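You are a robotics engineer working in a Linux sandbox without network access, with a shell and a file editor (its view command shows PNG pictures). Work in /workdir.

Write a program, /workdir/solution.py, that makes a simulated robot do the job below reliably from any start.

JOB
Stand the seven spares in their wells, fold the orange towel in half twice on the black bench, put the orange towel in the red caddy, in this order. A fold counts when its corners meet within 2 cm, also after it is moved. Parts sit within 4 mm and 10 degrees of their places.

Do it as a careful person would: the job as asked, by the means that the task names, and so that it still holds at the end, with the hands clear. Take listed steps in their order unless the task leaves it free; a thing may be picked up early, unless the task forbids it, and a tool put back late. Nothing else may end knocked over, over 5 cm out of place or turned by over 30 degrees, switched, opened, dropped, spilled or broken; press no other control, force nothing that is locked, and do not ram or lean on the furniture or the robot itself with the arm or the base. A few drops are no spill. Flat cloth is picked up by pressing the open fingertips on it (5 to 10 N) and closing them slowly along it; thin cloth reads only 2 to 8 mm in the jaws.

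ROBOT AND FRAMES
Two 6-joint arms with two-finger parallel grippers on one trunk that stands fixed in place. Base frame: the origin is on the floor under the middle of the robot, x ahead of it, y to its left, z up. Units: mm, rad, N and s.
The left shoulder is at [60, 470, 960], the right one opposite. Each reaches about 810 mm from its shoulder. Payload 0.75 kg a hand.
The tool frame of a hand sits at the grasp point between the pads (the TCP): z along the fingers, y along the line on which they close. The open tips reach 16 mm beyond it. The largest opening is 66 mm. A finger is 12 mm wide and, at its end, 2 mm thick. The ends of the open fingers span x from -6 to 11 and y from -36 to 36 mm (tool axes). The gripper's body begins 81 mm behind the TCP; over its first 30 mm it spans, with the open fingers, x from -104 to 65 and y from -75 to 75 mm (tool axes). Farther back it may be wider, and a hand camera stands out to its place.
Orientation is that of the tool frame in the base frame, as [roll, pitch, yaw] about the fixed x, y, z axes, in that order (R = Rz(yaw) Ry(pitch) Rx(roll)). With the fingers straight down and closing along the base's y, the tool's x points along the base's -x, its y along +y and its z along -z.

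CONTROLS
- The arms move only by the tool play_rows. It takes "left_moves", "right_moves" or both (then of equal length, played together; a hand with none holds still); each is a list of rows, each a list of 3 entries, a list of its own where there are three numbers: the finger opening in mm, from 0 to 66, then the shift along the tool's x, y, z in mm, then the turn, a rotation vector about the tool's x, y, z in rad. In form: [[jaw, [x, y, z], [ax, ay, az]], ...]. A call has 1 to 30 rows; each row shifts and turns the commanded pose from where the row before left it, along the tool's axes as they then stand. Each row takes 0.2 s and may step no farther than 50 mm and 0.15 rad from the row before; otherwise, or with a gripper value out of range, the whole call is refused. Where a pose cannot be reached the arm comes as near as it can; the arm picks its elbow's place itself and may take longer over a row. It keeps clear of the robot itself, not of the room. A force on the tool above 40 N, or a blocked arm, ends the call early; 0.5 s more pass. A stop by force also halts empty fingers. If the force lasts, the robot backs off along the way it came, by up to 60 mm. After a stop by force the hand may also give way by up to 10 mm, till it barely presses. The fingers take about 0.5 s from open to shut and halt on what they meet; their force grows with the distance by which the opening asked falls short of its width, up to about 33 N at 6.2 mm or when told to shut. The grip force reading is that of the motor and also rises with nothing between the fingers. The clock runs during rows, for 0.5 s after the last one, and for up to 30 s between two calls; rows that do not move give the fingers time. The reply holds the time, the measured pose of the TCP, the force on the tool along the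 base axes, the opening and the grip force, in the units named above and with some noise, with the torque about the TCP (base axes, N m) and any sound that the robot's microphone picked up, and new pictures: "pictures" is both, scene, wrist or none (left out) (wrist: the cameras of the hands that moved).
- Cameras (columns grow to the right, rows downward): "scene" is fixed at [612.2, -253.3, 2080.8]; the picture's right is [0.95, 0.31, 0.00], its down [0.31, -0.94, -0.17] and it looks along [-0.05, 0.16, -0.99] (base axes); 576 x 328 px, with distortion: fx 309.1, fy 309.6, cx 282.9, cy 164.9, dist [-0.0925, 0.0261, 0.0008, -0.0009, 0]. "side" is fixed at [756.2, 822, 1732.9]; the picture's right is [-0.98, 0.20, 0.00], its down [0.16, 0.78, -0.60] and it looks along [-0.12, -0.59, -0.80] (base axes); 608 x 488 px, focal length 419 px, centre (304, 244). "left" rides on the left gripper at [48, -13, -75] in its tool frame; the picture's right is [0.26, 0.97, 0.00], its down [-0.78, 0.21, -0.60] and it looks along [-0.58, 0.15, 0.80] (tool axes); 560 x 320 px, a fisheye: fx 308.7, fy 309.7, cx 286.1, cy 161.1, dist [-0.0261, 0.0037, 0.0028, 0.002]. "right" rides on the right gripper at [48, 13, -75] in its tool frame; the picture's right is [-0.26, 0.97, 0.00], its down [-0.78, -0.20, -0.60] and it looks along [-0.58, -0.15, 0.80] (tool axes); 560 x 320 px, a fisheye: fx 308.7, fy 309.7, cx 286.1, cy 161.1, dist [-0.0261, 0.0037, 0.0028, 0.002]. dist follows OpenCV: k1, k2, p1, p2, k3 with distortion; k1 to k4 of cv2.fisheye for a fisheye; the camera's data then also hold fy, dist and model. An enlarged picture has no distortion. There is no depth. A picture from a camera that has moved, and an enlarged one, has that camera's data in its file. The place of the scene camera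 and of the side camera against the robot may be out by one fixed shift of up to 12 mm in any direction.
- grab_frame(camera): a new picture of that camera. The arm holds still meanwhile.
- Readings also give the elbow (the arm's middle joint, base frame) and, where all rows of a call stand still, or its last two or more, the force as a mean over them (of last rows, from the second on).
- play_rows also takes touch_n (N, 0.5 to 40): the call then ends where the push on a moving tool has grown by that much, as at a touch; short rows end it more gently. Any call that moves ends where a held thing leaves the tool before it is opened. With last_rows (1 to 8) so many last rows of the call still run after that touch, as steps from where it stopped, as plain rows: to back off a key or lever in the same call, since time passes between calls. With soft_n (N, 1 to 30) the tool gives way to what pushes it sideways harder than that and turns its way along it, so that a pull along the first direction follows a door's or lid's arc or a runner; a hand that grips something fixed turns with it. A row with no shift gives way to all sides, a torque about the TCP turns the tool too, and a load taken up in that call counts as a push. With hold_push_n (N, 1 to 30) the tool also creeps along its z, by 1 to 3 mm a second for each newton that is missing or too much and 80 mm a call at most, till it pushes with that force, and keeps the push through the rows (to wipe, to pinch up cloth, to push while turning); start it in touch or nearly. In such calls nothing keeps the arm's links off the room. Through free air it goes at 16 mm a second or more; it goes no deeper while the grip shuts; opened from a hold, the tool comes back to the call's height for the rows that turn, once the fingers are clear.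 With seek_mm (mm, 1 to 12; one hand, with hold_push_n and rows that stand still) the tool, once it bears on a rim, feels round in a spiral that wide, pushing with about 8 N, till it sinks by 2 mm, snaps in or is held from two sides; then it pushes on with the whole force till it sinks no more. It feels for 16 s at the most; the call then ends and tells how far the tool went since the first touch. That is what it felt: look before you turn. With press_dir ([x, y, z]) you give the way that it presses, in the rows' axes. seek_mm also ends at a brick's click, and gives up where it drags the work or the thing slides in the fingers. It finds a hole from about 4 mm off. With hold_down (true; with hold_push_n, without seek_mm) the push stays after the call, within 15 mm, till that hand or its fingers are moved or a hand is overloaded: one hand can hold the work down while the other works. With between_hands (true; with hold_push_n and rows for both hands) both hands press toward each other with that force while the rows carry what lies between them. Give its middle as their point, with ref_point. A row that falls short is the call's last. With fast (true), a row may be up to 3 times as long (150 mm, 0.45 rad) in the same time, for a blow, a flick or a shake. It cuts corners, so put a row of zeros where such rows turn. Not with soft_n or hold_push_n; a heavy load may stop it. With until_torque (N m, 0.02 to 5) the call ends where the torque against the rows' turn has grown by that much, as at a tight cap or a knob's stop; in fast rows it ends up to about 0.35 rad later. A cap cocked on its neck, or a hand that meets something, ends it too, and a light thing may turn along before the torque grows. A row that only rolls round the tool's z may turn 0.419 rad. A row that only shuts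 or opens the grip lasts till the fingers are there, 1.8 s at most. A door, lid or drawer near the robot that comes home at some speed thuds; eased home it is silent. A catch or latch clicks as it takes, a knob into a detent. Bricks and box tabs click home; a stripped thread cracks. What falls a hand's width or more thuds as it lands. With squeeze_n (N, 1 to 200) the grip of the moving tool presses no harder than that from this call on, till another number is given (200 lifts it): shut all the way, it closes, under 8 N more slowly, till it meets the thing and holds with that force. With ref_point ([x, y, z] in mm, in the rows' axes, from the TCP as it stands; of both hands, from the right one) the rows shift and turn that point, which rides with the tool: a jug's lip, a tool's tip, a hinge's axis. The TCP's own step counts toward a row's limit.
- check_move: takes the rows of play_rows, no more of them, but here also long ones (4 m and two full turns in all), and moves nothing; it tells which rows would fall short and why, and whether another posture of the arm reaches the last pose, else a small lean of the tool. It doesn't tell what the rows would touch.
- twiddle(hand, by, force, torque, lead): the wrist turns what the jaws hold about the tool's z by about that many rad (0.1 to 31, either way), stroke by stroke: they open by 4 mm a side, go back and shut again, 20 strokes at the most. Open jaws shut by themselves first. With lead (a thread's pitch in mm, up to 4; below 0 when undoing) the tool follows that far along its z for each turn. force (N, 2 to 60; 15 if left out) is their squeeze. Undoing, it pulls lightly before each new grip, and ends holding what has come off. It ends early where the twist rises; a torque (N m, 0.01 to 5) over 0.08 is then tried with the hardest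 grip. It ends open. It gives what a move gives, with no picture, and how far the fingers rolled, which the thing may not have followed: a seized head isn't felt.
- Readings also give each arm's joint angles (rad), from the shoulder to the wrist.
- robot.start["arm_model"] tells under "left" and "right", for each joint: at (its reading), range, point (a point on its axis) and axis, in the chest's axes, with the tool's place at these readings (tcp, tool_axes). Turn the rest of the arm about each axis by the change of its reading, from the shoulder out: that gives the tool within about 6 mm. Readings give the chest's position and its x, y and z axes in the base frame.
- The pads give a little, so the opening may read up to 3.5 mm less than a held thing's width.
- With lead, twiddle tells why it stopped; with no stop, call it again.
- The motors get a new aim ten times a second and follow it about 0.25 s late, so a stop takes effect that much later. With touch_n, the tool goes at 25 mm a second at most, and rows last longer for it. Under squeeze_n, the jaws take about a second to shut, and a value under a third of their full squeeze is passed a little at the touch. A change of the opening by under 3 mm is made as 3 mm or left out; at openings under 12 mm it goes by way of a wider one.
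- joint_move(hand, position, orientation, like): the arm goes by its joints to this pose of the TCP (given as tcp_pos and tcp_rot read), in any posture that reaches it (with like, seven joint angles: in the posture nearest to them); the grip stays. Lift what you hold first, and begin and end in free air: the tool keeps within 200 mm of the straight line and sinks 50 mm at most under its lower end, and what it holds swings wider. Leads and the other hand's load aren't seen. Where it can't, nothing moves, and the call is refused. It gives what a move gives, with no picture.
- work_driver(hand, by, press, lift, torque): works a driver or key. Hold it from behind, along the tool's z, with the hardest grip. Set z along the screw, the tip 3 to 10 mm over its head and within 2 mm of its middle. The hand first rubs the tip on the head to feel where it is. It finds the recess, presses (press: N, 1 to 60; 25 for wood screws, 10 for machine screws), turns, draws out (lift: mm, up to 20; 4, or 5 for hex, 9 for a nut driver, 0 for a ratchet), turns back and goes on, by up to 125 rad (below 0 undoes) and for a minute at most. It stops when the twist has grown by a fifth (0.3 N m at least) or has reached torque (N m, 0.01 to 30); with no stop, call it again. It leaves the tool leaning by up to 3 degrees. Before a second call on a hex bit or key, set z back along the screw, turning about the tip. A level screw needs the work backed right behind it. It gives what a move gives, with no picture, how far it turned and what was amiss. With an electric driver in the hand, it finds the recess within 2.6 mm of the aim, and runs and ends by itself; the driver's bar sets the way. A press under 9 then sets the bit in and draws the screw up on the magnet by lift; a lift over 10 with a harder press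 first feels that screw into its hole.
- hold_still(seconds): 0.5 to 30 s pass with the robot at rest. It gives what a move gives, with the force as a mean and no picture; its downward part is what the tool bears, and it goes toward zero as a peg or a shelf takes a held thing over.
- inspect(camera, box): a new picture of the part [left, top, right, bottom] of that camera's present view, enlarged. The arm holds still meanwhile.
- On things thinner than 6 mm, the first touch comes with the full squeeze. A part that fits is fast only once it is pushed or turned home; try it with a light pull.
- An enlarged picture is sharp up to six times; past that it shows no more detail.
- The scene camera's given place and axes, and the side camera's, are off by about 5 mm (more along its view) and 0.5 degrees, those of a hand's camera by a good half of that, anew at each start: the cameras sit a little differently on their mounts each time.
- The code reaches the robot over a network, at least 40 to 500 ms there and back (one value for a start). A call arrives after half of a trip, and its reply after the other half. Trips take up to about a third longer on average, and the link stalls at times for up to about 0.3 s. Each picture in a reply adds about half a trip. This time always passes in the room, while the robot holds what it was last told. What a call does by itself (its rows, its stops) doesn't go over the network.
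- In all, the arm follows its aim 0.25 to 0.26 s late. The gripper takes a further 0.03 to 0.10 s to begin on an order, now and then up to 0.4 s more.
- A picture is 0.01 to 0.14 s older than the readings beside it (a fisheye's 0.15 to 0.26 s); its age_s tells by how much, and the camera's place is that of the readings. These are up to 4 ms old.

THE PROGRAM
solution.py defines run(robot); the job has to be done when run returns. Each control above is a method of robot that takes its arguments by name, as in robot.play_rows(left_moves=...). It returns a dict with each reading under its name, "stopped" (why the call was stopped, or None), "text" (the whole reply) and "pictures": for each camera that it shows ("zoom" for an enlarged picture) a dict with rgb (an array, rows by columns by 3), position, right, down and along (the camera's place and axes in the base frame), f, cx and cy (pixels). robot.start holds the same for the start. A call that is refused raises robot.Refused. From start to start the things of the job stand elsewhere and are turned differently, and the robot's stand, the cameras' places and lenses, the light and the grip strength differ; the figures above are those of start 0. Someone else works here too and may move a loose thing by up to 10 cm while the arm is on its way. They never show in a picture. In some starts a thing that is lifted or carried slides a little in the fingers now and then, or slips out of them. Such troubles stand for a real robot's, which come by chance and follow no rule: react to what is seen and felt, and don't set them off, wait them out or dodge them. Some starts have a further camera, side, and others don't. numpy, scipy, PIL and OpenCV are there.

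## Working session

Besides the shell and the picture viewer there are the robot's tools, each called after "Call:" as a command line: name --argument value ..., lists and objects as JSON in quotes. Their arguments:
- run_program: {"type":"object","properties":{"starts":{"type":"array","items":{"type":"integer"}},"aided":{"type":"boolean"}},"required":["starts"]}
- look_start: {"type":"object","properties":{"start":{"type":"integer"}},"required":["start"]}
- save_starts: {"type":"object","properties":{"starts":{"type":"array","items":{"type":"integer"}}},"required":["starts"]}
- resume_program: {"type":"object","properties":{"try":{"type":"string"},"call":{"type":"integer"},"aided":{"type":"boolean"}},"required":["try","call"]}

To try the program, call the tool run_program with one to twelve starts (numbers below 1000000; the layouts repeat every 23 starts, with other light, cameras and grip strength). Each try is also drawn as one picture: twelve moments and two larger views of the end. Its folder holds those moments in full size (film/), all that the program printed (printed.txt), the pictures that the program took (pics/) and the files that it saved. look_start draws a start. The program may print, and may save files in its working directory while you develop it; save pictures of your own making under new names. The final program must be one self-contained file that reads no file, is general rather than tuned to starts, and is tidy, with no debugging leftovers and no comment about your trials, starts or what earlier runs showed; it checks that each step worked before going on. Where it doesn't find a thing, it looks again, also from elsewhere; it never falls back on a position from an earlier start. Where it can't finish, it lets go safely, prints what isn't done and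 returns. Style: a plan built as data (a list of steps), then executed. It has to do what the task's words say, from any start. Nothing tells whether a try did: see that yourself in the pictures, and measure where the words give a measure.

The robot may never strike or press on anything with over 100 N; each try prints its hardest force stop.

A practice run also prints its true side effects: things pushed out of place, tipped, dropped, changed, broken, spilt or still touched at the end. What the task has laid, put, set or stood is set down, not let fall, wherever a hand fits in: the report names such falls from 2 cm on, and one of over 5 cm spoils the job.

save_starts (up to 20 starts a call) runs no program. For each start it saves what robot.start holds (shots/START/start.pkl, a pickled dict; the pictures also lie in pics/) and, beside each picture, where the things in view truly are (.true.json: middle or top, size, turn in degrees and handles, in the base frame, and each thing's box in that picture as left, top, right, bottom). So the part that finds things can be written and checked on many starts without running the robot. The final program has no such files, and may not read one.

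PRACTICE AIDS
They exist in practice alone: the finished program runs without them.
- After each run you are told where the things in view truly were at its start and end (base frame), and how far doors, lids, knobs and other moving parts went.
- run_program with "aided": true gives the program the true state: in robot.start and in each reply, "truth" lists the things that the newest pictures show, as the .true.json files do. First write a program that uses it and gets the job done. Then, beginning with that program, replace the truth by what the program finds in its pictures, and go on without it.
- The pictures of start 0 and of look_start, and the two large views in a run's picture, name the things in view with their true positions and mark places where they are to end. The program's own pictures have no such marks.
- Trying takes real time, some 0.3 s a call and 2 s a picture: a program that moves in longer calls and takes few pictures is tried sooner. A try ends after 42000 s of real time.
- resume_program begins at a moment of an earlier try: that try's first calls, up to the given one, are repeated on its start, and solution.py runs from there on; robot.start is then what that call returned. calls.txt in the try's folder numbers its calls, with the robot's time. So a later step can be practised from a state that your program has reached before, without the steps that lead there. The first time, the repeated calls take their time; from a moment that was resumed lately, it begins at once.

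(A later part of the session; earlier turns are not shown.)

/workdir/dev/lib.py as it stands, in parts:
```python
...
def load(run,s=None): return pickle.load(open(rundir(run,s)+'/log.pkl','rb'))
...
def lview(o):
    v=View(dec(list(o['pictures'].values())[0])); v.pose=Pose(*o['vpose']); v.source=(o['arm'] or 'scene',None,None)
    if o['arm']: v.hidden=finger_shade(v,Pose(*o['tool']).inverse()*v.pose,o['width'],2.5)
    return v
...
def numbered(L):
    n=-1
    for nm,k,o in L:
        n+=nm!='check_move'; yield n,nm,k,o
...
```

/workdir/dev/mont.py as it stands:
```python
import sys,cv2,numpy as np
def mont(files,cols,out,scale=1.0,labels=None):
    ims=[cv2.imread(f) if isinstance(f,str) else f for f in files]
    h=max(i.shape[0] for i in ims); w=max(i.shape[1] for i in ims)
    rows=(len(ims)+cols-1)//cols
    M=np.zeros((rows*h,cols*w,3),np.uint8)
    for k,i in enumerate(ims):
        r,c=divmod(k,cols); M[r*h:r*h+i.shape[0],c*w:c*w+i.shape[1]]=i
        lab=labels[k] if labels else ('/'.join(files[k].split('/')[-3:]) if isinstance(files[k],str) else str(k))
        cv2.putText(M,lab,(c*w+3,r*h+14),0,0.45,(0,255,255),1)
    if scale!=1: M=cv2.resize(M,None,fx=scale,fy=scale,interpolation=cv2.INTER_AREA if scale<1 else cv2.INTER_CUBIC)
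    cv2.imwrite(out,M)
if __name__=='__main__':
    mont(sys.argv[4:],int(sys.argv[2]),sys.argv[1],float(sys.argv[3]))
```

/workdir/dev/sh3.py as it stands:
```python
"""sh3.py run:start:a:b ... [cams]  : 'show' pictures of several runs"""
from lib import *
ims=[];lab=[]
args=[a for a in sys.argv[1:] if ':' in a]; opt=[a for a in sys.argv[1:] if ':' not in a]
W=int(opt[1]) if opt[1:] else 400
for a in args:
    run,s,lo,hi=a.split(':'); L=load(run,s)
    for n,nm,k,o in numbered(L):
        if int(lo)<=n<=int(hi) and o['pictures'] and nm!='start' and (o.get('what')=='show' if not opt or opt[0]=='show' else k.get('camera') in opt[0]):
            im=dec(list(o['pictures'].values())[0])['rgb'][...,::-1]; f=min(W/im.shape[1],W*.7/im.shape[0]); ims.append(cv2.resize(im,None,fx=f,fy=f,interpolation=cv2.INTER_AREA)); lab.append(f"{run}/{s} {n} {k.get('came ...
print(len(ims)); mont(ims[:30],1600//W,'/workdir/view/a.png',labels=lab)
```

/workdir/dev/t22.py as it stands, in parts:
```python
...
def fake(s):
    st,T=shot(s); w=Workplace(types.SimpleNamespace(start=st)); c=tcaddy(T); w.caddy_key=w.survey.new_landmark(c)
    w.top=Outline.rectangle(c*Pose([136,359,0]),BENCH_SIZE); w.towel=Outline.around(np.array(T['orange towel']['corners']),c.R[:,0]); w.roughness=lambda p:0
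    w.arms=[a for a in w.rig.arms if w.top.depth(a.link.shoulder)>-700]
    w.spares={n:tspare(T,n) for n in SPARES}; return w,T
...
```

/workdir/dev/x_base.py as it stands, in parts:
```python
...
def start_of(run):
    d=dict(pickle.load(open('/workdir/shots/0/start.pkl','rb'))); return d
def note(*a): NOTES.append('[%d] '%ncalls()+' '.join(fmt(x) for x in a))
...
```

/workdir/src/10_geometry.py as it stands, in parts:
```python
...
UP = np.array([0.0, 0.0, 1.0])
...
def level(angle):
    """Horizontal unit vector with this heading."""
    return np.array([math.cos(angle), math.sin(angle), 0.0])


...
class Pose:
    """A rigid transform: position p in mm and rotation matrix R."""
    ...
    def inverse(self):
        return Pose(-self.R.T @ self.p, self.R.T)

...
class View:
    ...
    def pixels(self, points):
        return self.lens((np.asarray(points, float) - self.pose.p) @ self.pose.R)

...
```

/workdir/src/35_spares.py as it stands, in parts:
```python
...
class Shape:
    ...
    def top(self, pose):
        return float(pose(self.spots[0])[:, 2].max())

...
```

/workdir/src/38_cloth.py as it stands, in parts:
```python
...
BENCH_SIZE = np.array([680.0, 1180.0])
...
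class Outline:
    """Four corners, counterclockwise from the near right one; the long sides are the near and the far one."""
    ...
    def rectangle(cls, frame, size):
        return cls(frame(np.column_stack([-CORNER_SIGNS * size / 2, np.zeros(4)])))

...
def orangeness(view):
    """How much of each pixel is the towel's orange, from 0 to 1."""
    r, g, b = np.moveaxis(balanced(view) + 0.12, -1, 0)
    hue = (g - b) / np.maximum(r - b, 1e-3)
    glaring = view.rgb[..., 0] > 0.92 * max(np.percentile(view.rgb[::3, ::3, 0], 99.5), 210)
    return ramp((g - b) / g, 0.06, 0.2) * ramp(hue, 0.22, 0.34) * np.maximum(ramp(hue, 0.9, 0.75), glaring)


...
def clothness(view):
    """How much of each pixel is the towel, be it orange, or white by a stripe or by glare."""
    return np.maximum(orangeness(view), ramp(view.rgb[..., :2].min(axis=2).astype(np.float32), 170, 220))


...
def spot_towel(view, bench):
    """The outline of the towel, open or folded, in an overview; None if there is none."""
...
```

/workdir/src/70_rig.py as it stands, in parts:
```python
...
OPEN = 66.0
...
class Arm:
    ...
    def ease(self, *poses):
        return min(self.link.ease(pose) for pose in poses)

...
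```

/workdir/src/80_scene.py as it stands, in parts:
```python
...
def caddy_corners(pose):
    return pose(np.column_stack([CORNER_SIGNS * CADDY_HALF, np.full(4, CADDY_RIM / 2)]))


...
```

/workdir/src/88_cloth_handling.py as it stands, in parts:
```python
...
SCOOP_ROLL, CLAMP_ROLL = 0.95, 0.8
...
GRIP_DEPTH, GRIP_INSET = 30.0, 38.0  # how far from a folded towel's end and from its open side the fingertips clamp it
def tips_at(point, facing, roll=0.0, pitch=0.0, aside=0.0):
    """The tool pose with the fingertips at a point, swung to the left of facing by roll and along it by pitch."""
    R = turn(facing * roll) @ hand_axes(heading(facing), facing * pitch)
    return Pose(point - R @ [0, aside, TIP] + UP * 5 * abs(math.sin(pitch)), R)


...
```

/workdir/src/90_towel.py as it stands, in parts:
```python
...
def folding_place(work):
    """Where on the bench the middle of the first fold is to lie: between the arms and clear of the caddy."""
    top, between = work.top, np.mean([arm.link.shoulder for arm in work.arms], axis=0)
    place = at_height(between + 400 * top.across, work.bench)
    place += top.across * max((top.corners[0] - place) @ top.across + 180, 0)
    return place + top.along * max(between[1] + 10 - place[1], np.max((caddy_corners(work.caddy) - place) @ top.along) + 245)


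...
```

View /workdir/view/a.png

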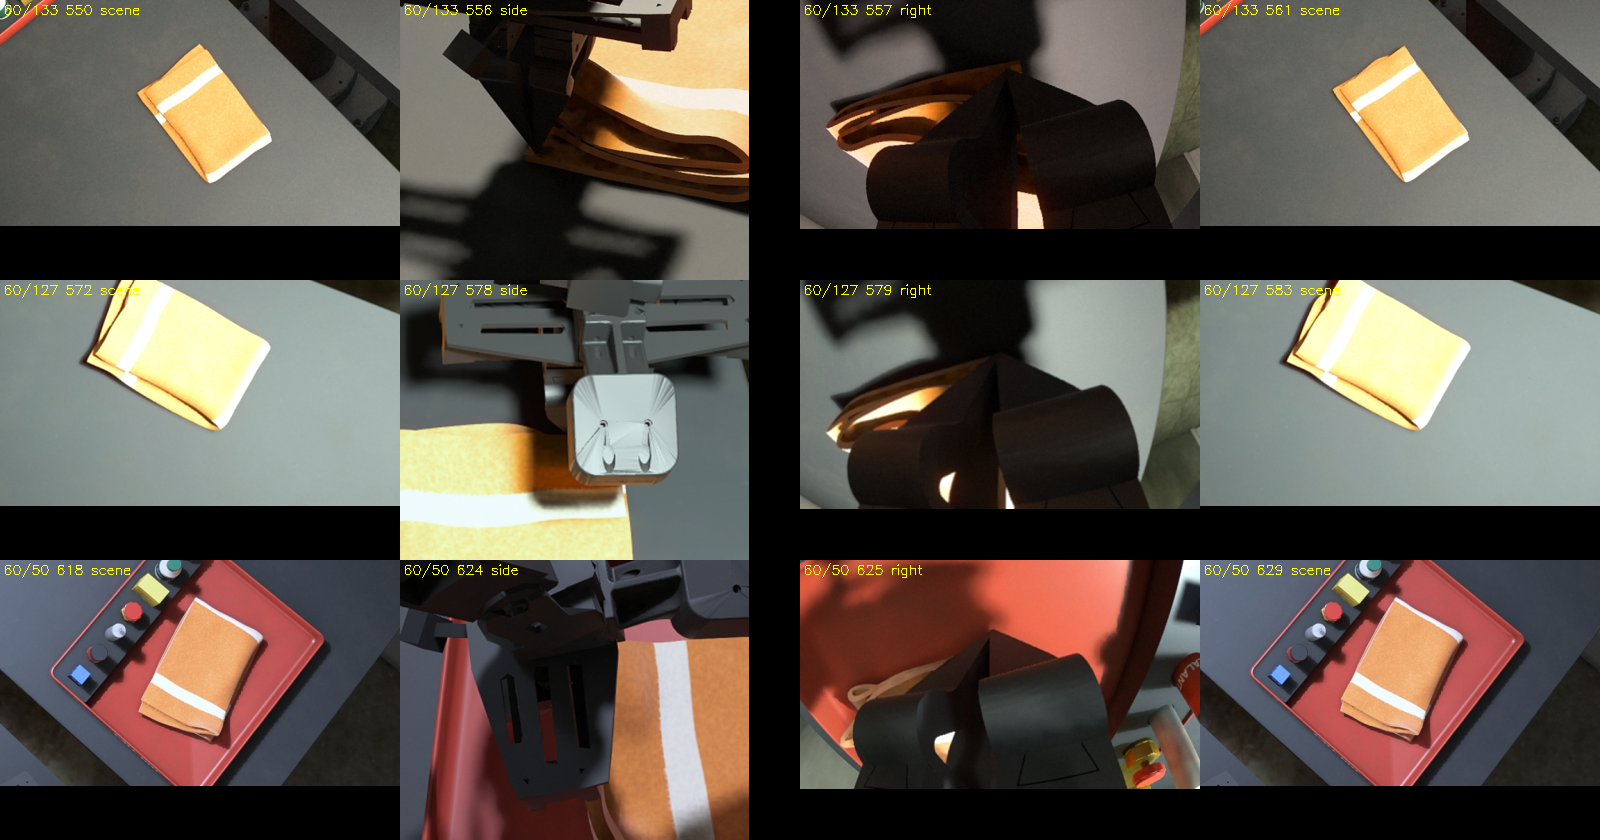

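```bash
cd /workdir; for s in 121 122 125 127 129 131 133 5 50; do echo "== $s"; sed -n '/STEP fold the towel in half across/,/STEP square/p' runs/060_start$s/notes.txt | grep -E "true in|\] end " | cut -d' ' -f2- | cut -c1-140 | head -5; done
```

```text
== 121
end left [357.3 229.7 486.7 222.1] [ 5.1 -2.4  4.9 -0.8]
true in tool ((43 -188 317) (42 -183 318) (41 37 -7) (42 32 -13)) 66.00
true in tool ((40 -255 283) (39 -250 285) (40 11 -7) (42 0 -14)) 4.60
end scene [321.6  26.8 447.    1.8] [-13.6   7.4 -17.8  -8.6]
true in tool ((39 -22 25) (36 -27 37) (40 7 -5) (42 -2 -10)) 5.00
== 122
end left [351.3 238.3 482.2 232.7] [ 5.6 -1.7  7.5 -3. ]
true in tool ((42 -188 317) (37 -183 319) (41 37 -7) (42 32 -12)) 65.70
true in tool ((40 -255 283) (35 -250 286) (39 8 -7) (40 -1 -13)) 4.60
end scene [322.8  28.  450.3   9. ] [-12.2   8.2 -17.3  -8.2]
true in tool ((37 -27 29) (30 -31 36) (40 6 -4) (41 -4 -10)) 5.00
== 125
end left [313.7 258.2 447.1 269.7] [ 5.3 -0.2  5.1 -2.8]
true in tool ((37 -187 319) (36 -182 322) (35 33 -9) (37 28 -12)) 66.00
true in tool ((35 -257 283) (34 -251 286) (33 6 -8) (34 -2 -15)) 4.60
end scene [314.4  29.  442.6  23.4] [-19.8   4.7 -18.4 -13.7]
true in tool ((39 -27 29) (36 -30 37) (31 7 -10) (34 -3 -12)) 4.80
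== 127
end left [364.7 218.8 494.3 205.5] [ 8.4 -2.8 12.2 -2.6]
true in tool ((42 -189 317) (35 -185 318) (39 39 -3) (42 36 -10)) 65.90
true in tool ((41 -253 282) (34 -250 284) (39 3 -7) (43 -2 -14)) 8.20
end scene [314.7  25.2 433.5  -2.3] [-19.9   6.2 -31.3 -11.6]
true in tool ((36 -23 26) (27 -32 36) (38 -1 -7) (43 -10 -12)) 7.80
== 129
end left [317.1 258.5 450.3 266.3] [3.  1.5 6.7 0.5]
true in tool ((38 -188 315) (34 -181 315) (39 37 -13) (41 32 -14)) 65.90
true in tool ((34 -253 281) (32 -247 283) (34 9 -14) (39 4 -16)) 5.10
end scene [308.8  32.3 438.8  26. ] [-24.    4.  -23.8 -14.3]
true in tool ((36 -19 29) (33 -18 35) (32 11 -10) (37 4 -9)) 5.10
== 131
end left [351.7 218.7 486.9 206. ] [ 6.  -1.4  7.7 -3.6]
true in tool ((31 -190 318) (27 -186 322) (28 35 -1) (31 30 -10)) 65.90
true in tool ((28 -259 282) (24 -256 287) (26 9 -3) (31 -4 -12)) 4.60
end scene [324.6  27.9 453.6   2.7] [-10.3   8.3  -9.7  -7.6]
true in tool ((29 -28 22) (24 -34 36) (28 7 -3) (32 -6 -10)) 5.00
== 133
end left [355.7 228.3 488.  217.6] [ 9.1 -0.1  7.   0.6]
true in tool ((43 -190 317) (41 -185 320) (39 34 -6) (39 30 -11)) 65.80
true in tool ((42 -256 283) (40 -251 287) (36 8 -7) (38 -2 -13)) 4.60
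end scene [321.1  26.2 449.3  -3.4] [-13.9   6.7 -14.5 -12. ]
true in tool ((36 -29 29) (34 -32 36) (36 3 -8) (38 -5 -12)) 4.90
== 5
end left [356.6 224.1 484.9 215.3] [ 4.8 -2.4  3.1 -3.3]
true in tool ((38 -187 320) (33 -183 322) (45 40 -1) (47 36 -5)) 65.60
true in tool ((37 -255 285) (32 -250 288) (44 9 -2) (47 5 -10)) 4.60
end scene [327.7  21.  456.9   4.8] [ -7.4   1.5 -12.4  -7.9]
true in tool ((40 -27 29) (33 -32 38) (45 4 -4) (49 -3 -6)) 4.60
== 50
end left [331.  255.6 463.4 257. ] [ 4.2 -3.2  8.7 -2.4]
true in tool ((40 -186 316) (32 -181 317) (35 34 -9) (34 29 -16)) 66.00
true in tool ((39 -256 281) (31 -251 283) (35 3 -9) (34 -3 -16)) 4.50
end scene [316.   28.4 447.   14.3] [-14.5   6.  -13.7 -12.5]
true in tool ((36 -27 28) (27 -31 36) (35 4 -9) (34 -3 -14)) 4.80
```

```bash
cd /workdir; cat src/50_kinematics.py; cat dev/t22.py dev/t40.py; grep -h "reach" runs/060*/notes.txt | sort | uniq -c | sort -rn | cut -c1-100 | awk '{print $3,$4,$5,$6}' | sort | uniq -c
```

```text
# ---------------------------------------------------------------- arm kinematics

class Linkage:
    """The geometry of one arm: waist, shoulder, elbow and a three-axis wrist."""

    def __init__(self, model, chest):
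        joints = [i for i, (low, high) in enumerate(model["range"]) if high > low]
        undo, points, axes = Pose(chest), [], []
        for i in joints:
            point, axis = np.array(model["point"][i]), unit(model["axis"][i])
            points.append(undo(point))
            axes.append(np.round(undo.R @ axis))
            back = turn(-axis * model["at"][i])
            undo = undo * Pose(point - back @ point, back)
        self.joints, self.points = joints, np.array(points)
        self.signs, self.axes = np.sum(axes, axis=1), np.abs(axes)
        self.limits = np.sort(np.array(model["range"])[joints] * self.signs[:, None])
        self.tcp = undo(model["tcp"])
        self.shoulder = self.points[1]
        self.upper = self.points[2] - self.points[1]
        self.fore = length(self.points[4] - self.points[2])
        self.hand = length(self.tcp - self.points[4])
        self.span = length(self.upper) + self.fore

    def chain(self, q):
        """The tool's pose, and each joint's place and axis, at these joint angles."""
        pose, points, axes = Pose(), [], []
        for point, axis, angle in zip(self.points, self.axes, q):
            points.append(pose(point))
            axes.append(pose.R @ axis)
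            R = turn(axis * angle)
            pose = pose * Pose(point - R @ point, R)
        return pose * Pose(self.tcp), np.array(points), np.array(axes)

    def forward(self, q):
        return self.chain(q)[0]

    def jacobian(self, q, point=None):
        pose, points, axes = self.chain(q)
        return np.vstack([np.cross(axes, (pose.p if point is None else point) - points).T, axes.T])

    def inverse(self, pose):
        """Joint angles for a tool pose, with the elbow up and the wrist bent downward."""
        wrist = pose.p - self.hand * pose.R[:, 2] - self.shoulder
        upper, slant = length(self.upper), math.atan2(self.upper[0], self.upper[2])
        far = float(np.clip(length(wrist), 60.0, self.span - 2))
        bend = math.acos((far ** 2 - upper ** 2 - self.fore ** 2) / (2 * upper * self.fore))
        lift = math.atan2(self.fore * math.sin(bend), upper + self.fore * math.cos(bend))
        waist, elbow = heading(wrist), bend + slant
        shoulder = math.atan2(length(wrist[:2]), wrist[2]) - lift - slant
        W = (about_z(waist) @ turn([0, shoulder + elbow, 0])).T @ pose.R
        return np.array([waist, shoulder, elbow, math.atan2(W[1, 2], W[0, 2]),
                         math.acos(np.clip(W[2, 2], -1, 1)), math.atan2(W[2, 1], -W[2, 0])])

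    def ease(self, pose):
        """How far the pose is from the limits of the arm, in rad; negative where it can't be held well."""
        q = self.inverse(pose)
        stretch = (self.span - 8 - length(pose.p - self.hand * pose.R[:, 2] - self.shoulder)) / 100
        return float(min(np.min(q - self.limits[:, 0]) - 0.12, np.min(self.limits[:, 1] - q) - 0.12,
                         q[4] - 0.2, 1.9 - abs(q[3]), stretch))


from lib import *
import time,types
def fake(s):
    st,T=shot(s); w=Workplace(types.SimpleNamespace(start=st)); c=tcaddy(T); w.caddy_key=w.survey.new_landmark(c)
    w.top=Outline.rectangle(c*Pose([136,359,0]),BENCH_SIZE); w.towel=Outline.around(np.array(T['orange towel']['corners']),c.R[:,0]); w.roughness=lambda p:0
    w.arms=[a for a in w.rig.arms if w.top.depth(a.link.shoulder)>-700]
    w.spares={n:tspare(T,n) for n in SPARES}; return w,T
if __name__=='__main__':
  for s in map(int,sys.argv[1:]) if sys.argv[1:] else range(23):
    w,T=fake(s); out=''; t=time.time()
    for n in SPARES:
        out+=' | '+n[:3]
        for i in range(4):
            h=next_hop(w,n)
            if not h: out+=' NONE'; w.spares[n]=seat_of(w.caddy,n); break
            out+=' %s%d:%.0f'%(h.arm.name[0],round(np.degrees(np.arccos(-h.grasp.R[2,2]))),h.cost); w.spares[n]=h.goal
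            if length(h.goal.p-seat_of(w.caddy,n).p)<1: break
    print(s,'%.0fs'%(time.time()-t),out)
from t22 import *
for s in map(int,sys.argv[1:]):
    w,T=fake(s); w.spares={n:seat_of(w.caddy,n) for n in SPARES}; t=w.towel; t=Outline([at_height(c,w.bench) for c in t.corners]); out=[]; t0=time.time()
    if len(w.arms)<2: continue
    for arm,c,i in((w.arms[0],t.corners[[3,2]],-t.along),(w.arms[1],t.corners[:2],t.along)):
      for arm.jaw in (0,66):
        p=end_viewpoint(w,arm,c,i); lens=w.rig.lens(arm); lens.hidden=finger_shade(lens,arm.mount,arm.jaw,6); lens.pose=p*arm.mount; a=lens.pose.p-c.mean(0)
        b=np.array([np.linspace(*line, 8) for line in end_borders(c,i)]); gaps=np.arccos(np.max(unit(b - lens.pose.p) @ unit(obstacles(w) - lens.pose.p).T, axis=2)) * length(a)
        out.append('%s%d in%d lat%d h%d %s'%(arm.name[0],arm.jaw,a@i,a@t.across,a[2],(in_sight(lens,lens.pixels(b),20)&(gaps>7)).sum(1)))
    print(s,'%.1fs'%(time.time()-t0),*out,sep=' | ')
     15 MISHAP put the towel
      1 reach right 0 -0.00
      1 reach right 0 -0.03
      1 reach right 0 -0.05
      4 reach right 0 -0.06
      3 reach right 0 -0.10
      2 reach right 0 -0.12
      1 reach right 0 -0.40
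      1 reach right 0 -0.42
      1 reach right 0 -0.44
      1 reach right 0 -0.45
      1 reach right 0 -0.49
```

```bash
cd /workdir/dev; grep "reach right" ../runs/060*/notes.txt | cut -c9-80; cat > t54.py <<'E'
from t22 import *
w,T=fake(0); arm=w.rig.arms[1]; print(arm.link.limits, w.bench)
def route(near,yaw,pitch,roll=SCOOP_ROLL,skew=0):
    facing=level(yaw); inward=level(yaw+np.pi/2); far=near+133*facing; side=1; grip=near+GRIP_INSET*facing
    stops = [far - 7 * facing + depth * inward + height * UP for depth, height in ((-15, 150), (-15, 14), (-15, 3), (18, 0))]
    f=level(yaw+skew)
    return [tips_at(stop, f, side * roll, pitch, -side * (OPEN / 2 + 1)) for stop in (*stops, grip + (GRIP_DEPTH - 4) * inward)]+ [tips_at(grip + GRIP_DEPTH * inward + 12 * UP, f, side * CLAMP_ROLL, pitch, -side * 3)]
for near,yaw in (((315,25),-.15),((315,25),0),((315,25),.1),((360,25),-.15),((360,-20),-.15)):
    print(near,yaw)
    for pitch in (-.3,-.2,-.1,0,.15):
        r=route(np.array([*near,w.bench]),yaw,pitch); print('  ',pitch,np.array([arm.ease(p) for p in r]),arm.link.inverse(r[3]))
E
python3 t54.py
```

```text
060_start122/notes.txt:[704] reach right 0 -0.03
060_start127/notes.txt:[588] reach right 0 -0.40
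060_start127/notes.txt:[596] reach right 0 -0.45
060_start127/notes.txt:[604] reach right 0 -0.42
060_start127/notes.txt:[612] reach right 0 -0.49
060_start127/notes.txt:[620] reach right 0 -0.44
060_start131/notes.txt:[559] reach right 0 -0.06
060_start131/notes.txt:[567] reach right 0 -0.06
060_start131/notes.txt:[575] reach right 0 -0.06
060_start131/notes.txt:[583] reach right 0 -0.06
060_start131/notes.txt:[591] reach right 0 -0.05
060_start133/notes.txt:[566] reach right 0 -0.10
060_start133/notes.txt:[574] reach right 0 -0.12
060_start133/notes.txt:[582] reach right 0 -0.10
060_start133/notes.txt:[590] reach right 0 -0.10
060_start133/notes.txt:[598] reach right 0 -0.12
060_start50/notes.txt:[589] reach right 0 -0.00
[[-3.05  3.05]
 [-1.82  1.22]
 [ 0.03  3.11]
 [-3.05  3.05]
 [-1.83  2.2 ]
 [-3.05  3.05]] 737.0
(315, 25) -0.15
   -0.3 [0.4  0.14 0.12 0.03 0.18 0.19] [ 0.67  1.07  1.09  1.24  0.91 -0.12]
   -0.2 [0.46 0.2  0.17 0.1  0.22 0.23] [ 0.7   1.01  1.21  1.32  0.77 -0.21]
   -0.1 [0.51 0.24 0.22 0.14 0.14 0.27] [ 0.73  0.96  1.32  1.44  0.64 -0.31]
   0 [ 0.4   0.25  0.22  0.18 -0.1   0.14] [ 0.76  0.92  1.4   1.59  0.52 -0.45]
   0.15 [ 0.19 -0.12 -0.16 -0.06 -0.61 -0.25] [ 0.81  0.88  1.5   1.96  0.37 -0.78]
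(315, 25) 0
   -0.3 [ 0.25  0.01 -0.01 -0.11  0.11  0.12] [0.69 1.21 0.78 1.1  1.08 0.  ]
   -0.2 [ 0.33  0.09  0.07 -0.02  0.17  0.18] [ 0.7   1.12  0.97  1.17  0.93 -0.09]
   -0.1 [0.4  0.15 0.13 0.05 0.21 0.23] [ 0.73  1.05  1.11  1.25  0.79 -0.19]
   0 [0.46 0.2  0.17 0.11 0.18 0.26] [ 0.75  1.    1.23  1.37  0.65 -0.3 ]
   0.15 [ 0.35  0.22  0.19  0.17 -0.22  0.09] [ 0.8   0.94  1.36  1.63  0.47 -0.54]
(315, 25) 0.1
   -0.3 [ 0.12 -0.1  -0.12 -0.28  0.07  0.08] [0.7  1.38 0.43 1.02 1.24 0.13]
   -0.2 [ 0.23  0.   -0.02 -0.12  0.13  0.14] [ 0.71  1.22  0.76  1.08  1.05 -0.02]
   -0.1 [ 0.32  0.08  0.06 -0.02  0.18  0.19] [ 0.73  1.12  0.95  1.16  0.89 -0.12]
   0 [0.39 0.14 0.11 0.05 0.22 0.23] [ 0.75  1.06  1.1   1.25  0.75 -0.23]
   0.15 [ 0.46  0.21  0.18  0.12 -0.01  0.17] [ 0.8   0.98  1.26  1.47  0.55 -0.43]
(360, 25) -0.15
   -0.3 [ 0.25  0.02 -0.01 -0.12  0.09  0.1 ] [0.62 1.22 0.76 1.11 1.02 0.06]
   -0.2 [ 0.33  0.09  0.06 -0.03  0.14  0.15] [ 0.65  1.13  0.94  1.18  0.86 -0.04]
   -0.1 [0.4  0.15 0.12 0.04 0.18 0.2 ] [ 0.67  1.06  1.08  1.26  0.72 -0.13]
   0 [0.45 0.19 0.17 0.09 0.16 0.21] [ 0.7   1.01  1.19  1.37  0.58 -0.24]
   0.15 [ 0.27  0.16  0.12  0.14 -0.3   0.01] [ 0.75  0.96  1.32  1.65  0.39 -0.48]
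(360, -20) -0.15
   -0.3 [ 0.35  0.1   0.07 -0.01  0.17  0.18] [ 0.56  1.11  1.    1.17  1.02 -0.11]
   -0.2 [0.42 0.16 0.14 0.07 0.22 0.23] [ 0.58  1.04  1.15  1.24  0.88 -0.2 ]
   -0.1 [0.48 0.22 0.19 0.12 0.25 0.27] [ 0.6   0.98  1.27  1.35  0.74 -0.3 ]
   0 [0.52 0.26 0.23 0.17 0.05 0.24] [ 0.63  0.93  1.37  1.48  0.62 -0.42]
   0.15 [ 0.31  0.08  0.04  0.11 -0.38 -0.05] [ 0.68  0.88  1.49  1.79  0.46 -0.69]
```

```bash
cd /workdir/dev; cat > t55.py <<'E'
from t22 import *
for s in sorted(int(x) for x in os.listdir('/workdir/shots') if x.isdigit()):
    try: w,T=fake(s)
    except Exception as e: print(s,'x',repr(e)); continue
    if len(w.arms)<2: continue
    v=w.rig.lenses['scene']; f=folding_place(w); a,c=w.top.along,w.top.across
    def m(P):
        px=v.pixels(P); return int(np.minimum(px,v.size-px).min()*1350/v.focal[0])
    r=[m([f+x*c+y*a for x in(-125,15) for y in(-200,200)]),m([f+x*c+y*a for x in(-140,15) for y in(-30,200)]),m(caddy_corners(w.caddy)),m(w.towel.corners)]
    if min(r)<40: print(s,s%23,'strip, quarter, caddy, towel',r)
E
python3 t55.py; ls ../shots | wc -l
```

```text
2 2 strip, quarter, caddy, towel [364, 377, -8, 334]
3 3 strip, quarter, caddy, towel [354, 462, -46, 290]
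17 17 strip, quarter, caddy, towel [421, 415, 31, 386]
22 22 strip, quarter, caddy, towel [347, 339, -41, 310]
24 1 strip, quarter, caddy, towel [406, 413, -12, 383]
29 6 strip, quarter, caddy, towel [426, 456, 36, 375]
31 8 strip, quarter, caddy, towel [401, 510, -8, 296]
102 10 strip, quarter, caddy, towel [364, 429, 20, 276]
113 21 strip, quarter, caddy, towel [336, 454, -29, 288]
114 22 strip, quarter, caddy, towel [359, 351, -32, 316]
116 1 strip, quarter, caddy, towel [414, 419, -11, 390]
60
```

```bash
cd /workdir/dev; python3 sh3.py 60:127:571:572 60:127:544:545  scene 800
```

```text
4
```

View /workdir/view/a.png

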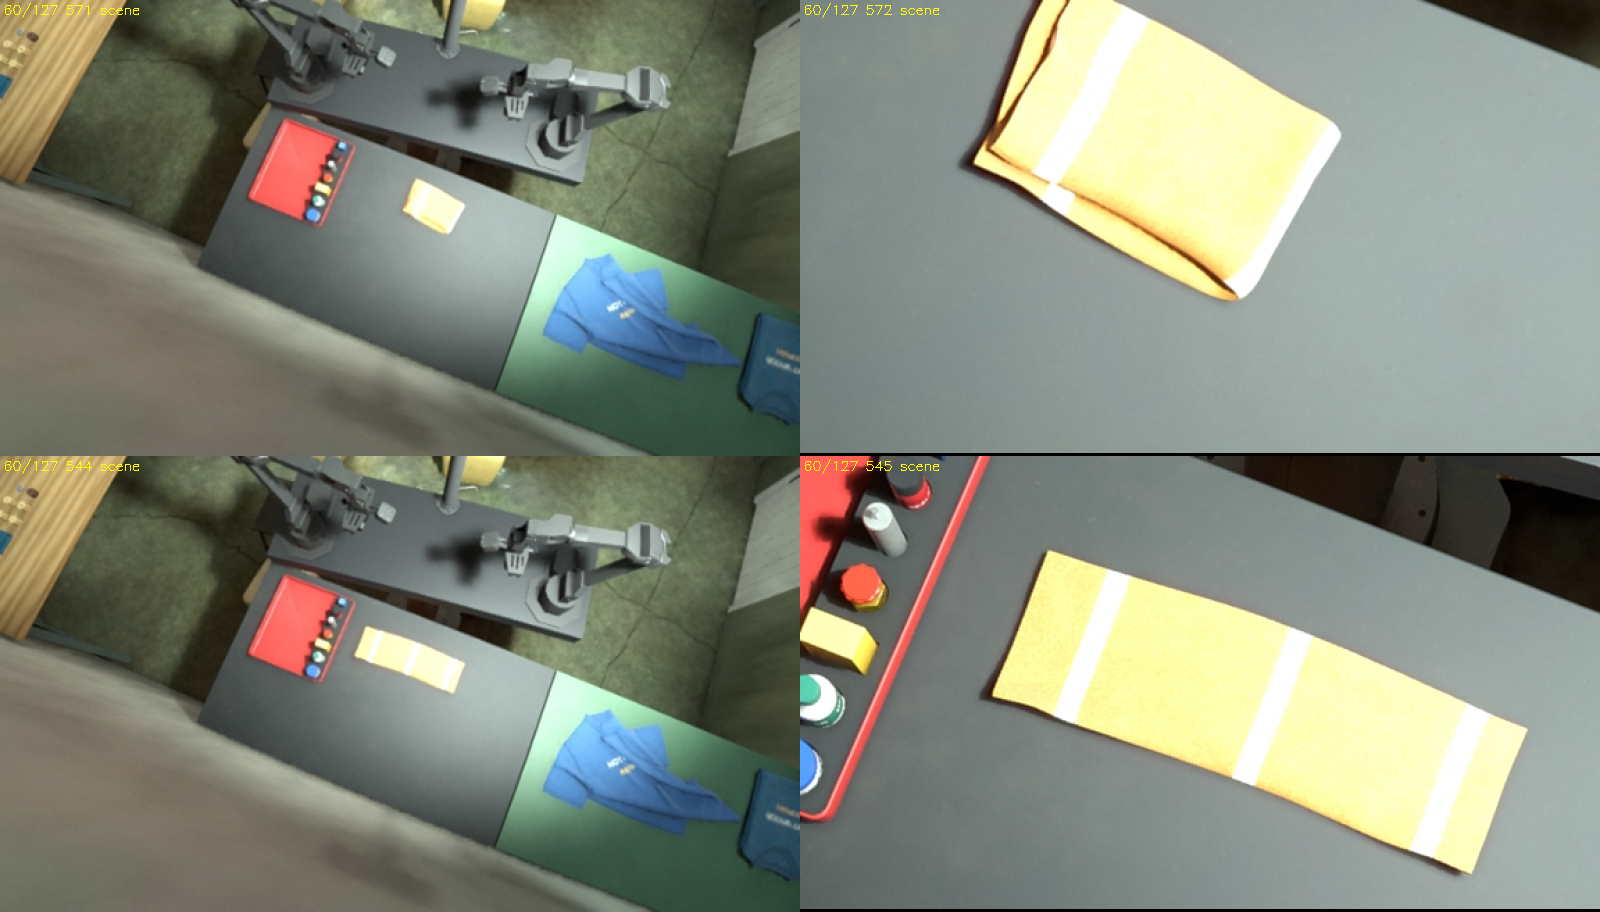

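```bash
cd /workdir/dev; cat t39.py; cat > t56.py <<'E'
from lib import *
L=load(60,127); O={n:(k,o) for n,nm,k,o in numbered(L)}
cad=Pose(*[o['caddy'] for _,_,o in L if 'caddy' in o][0]); top=Outline.rectangle(cad*Pose([136,359,0]),BENCH_SIZE)
v=lview(O[571][1]); t=spot_towel(v,top); print(t.corners, v.pixels(t.corners), O[572][0])
x,y=v.pixels(t.middle).astype(int)
ims=[cv2.resize(i[y-50:y+50,x-60:x+60],None,fx=4,fy=4,interpolation=0) for i in (v.rgb[...,::-1],*[cv2.cvtColor((f*255).astype(np.uint8),8) for f in (orangeness(v),clothness(v))])]
mont(ims,3,'/workdir/view/a.png'); print(v.rgb[y,x-40:x+40:4].T)
E
python3 t56.py
```

```text
# towel outlines against truth in logs
from lib import *
ims=[];lab=[]
for a in sys.argv[1:]:
  run,s=a.split(':'); L=load(run,s); T=truths(L); cad=tcaddy(T); last=None
  for n,nm,k,o in numbered(L):
    if 'corners' in o and k.get('camera')=='scene' and len(o['corners'])==4:
        if last is not None and np.abs(last-o['corners']).max()<5: continue
        last=o['corners']; v=lview(o); old=Outline(o['corners'])
        top=Outline.rectangle(Pose(old.middle,about_z(heading(old.across))),BENCH_SIZE)
        t=spot_towel(v,top); im=v.rgb[...,::-1].copy()
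        cv2.polylines(im,[v.pixels(t.corners).round().astype(np.int32)],True,(0,255,0),2); ims.append(crop(v,t.corners,200,im) if 0 else cv2.resize(im,(300,170),interpolation=cv2.INTER_AREA)); lab.append(f'{s} {n} {t.length:.0f} {t.widths[0]:.0f} {t.widths[1]:.0f} {t.misfit:.0f}')
mont(ims,4,'/workdir/view/a.png',labels=lab); print(lab)
[[393.4  115.47 737.84]
 [474.88 106.28 737.84]
 [484.52 191.73 737.84]
 [403.04 200.93 737.84]] [[312.89 149.26]
 [307.26 163.59]
 [322.63 169.73]
 [328.14 155.32]] {'camera': 'scene', 'box': [269, 132, 365, 187]}
[[142 144 148 152 157 156 180 255 255 255 255 255 255 183 180 179 178 178 178 178]
 [154 156 160 161 163 160 178 254 251 255 255 255 255 192 192 192 193 195 194 195]
 [151 152 156 157 156 153 153 181 167 181 212 219 239 186 186 188 190 190 190 192]]
```

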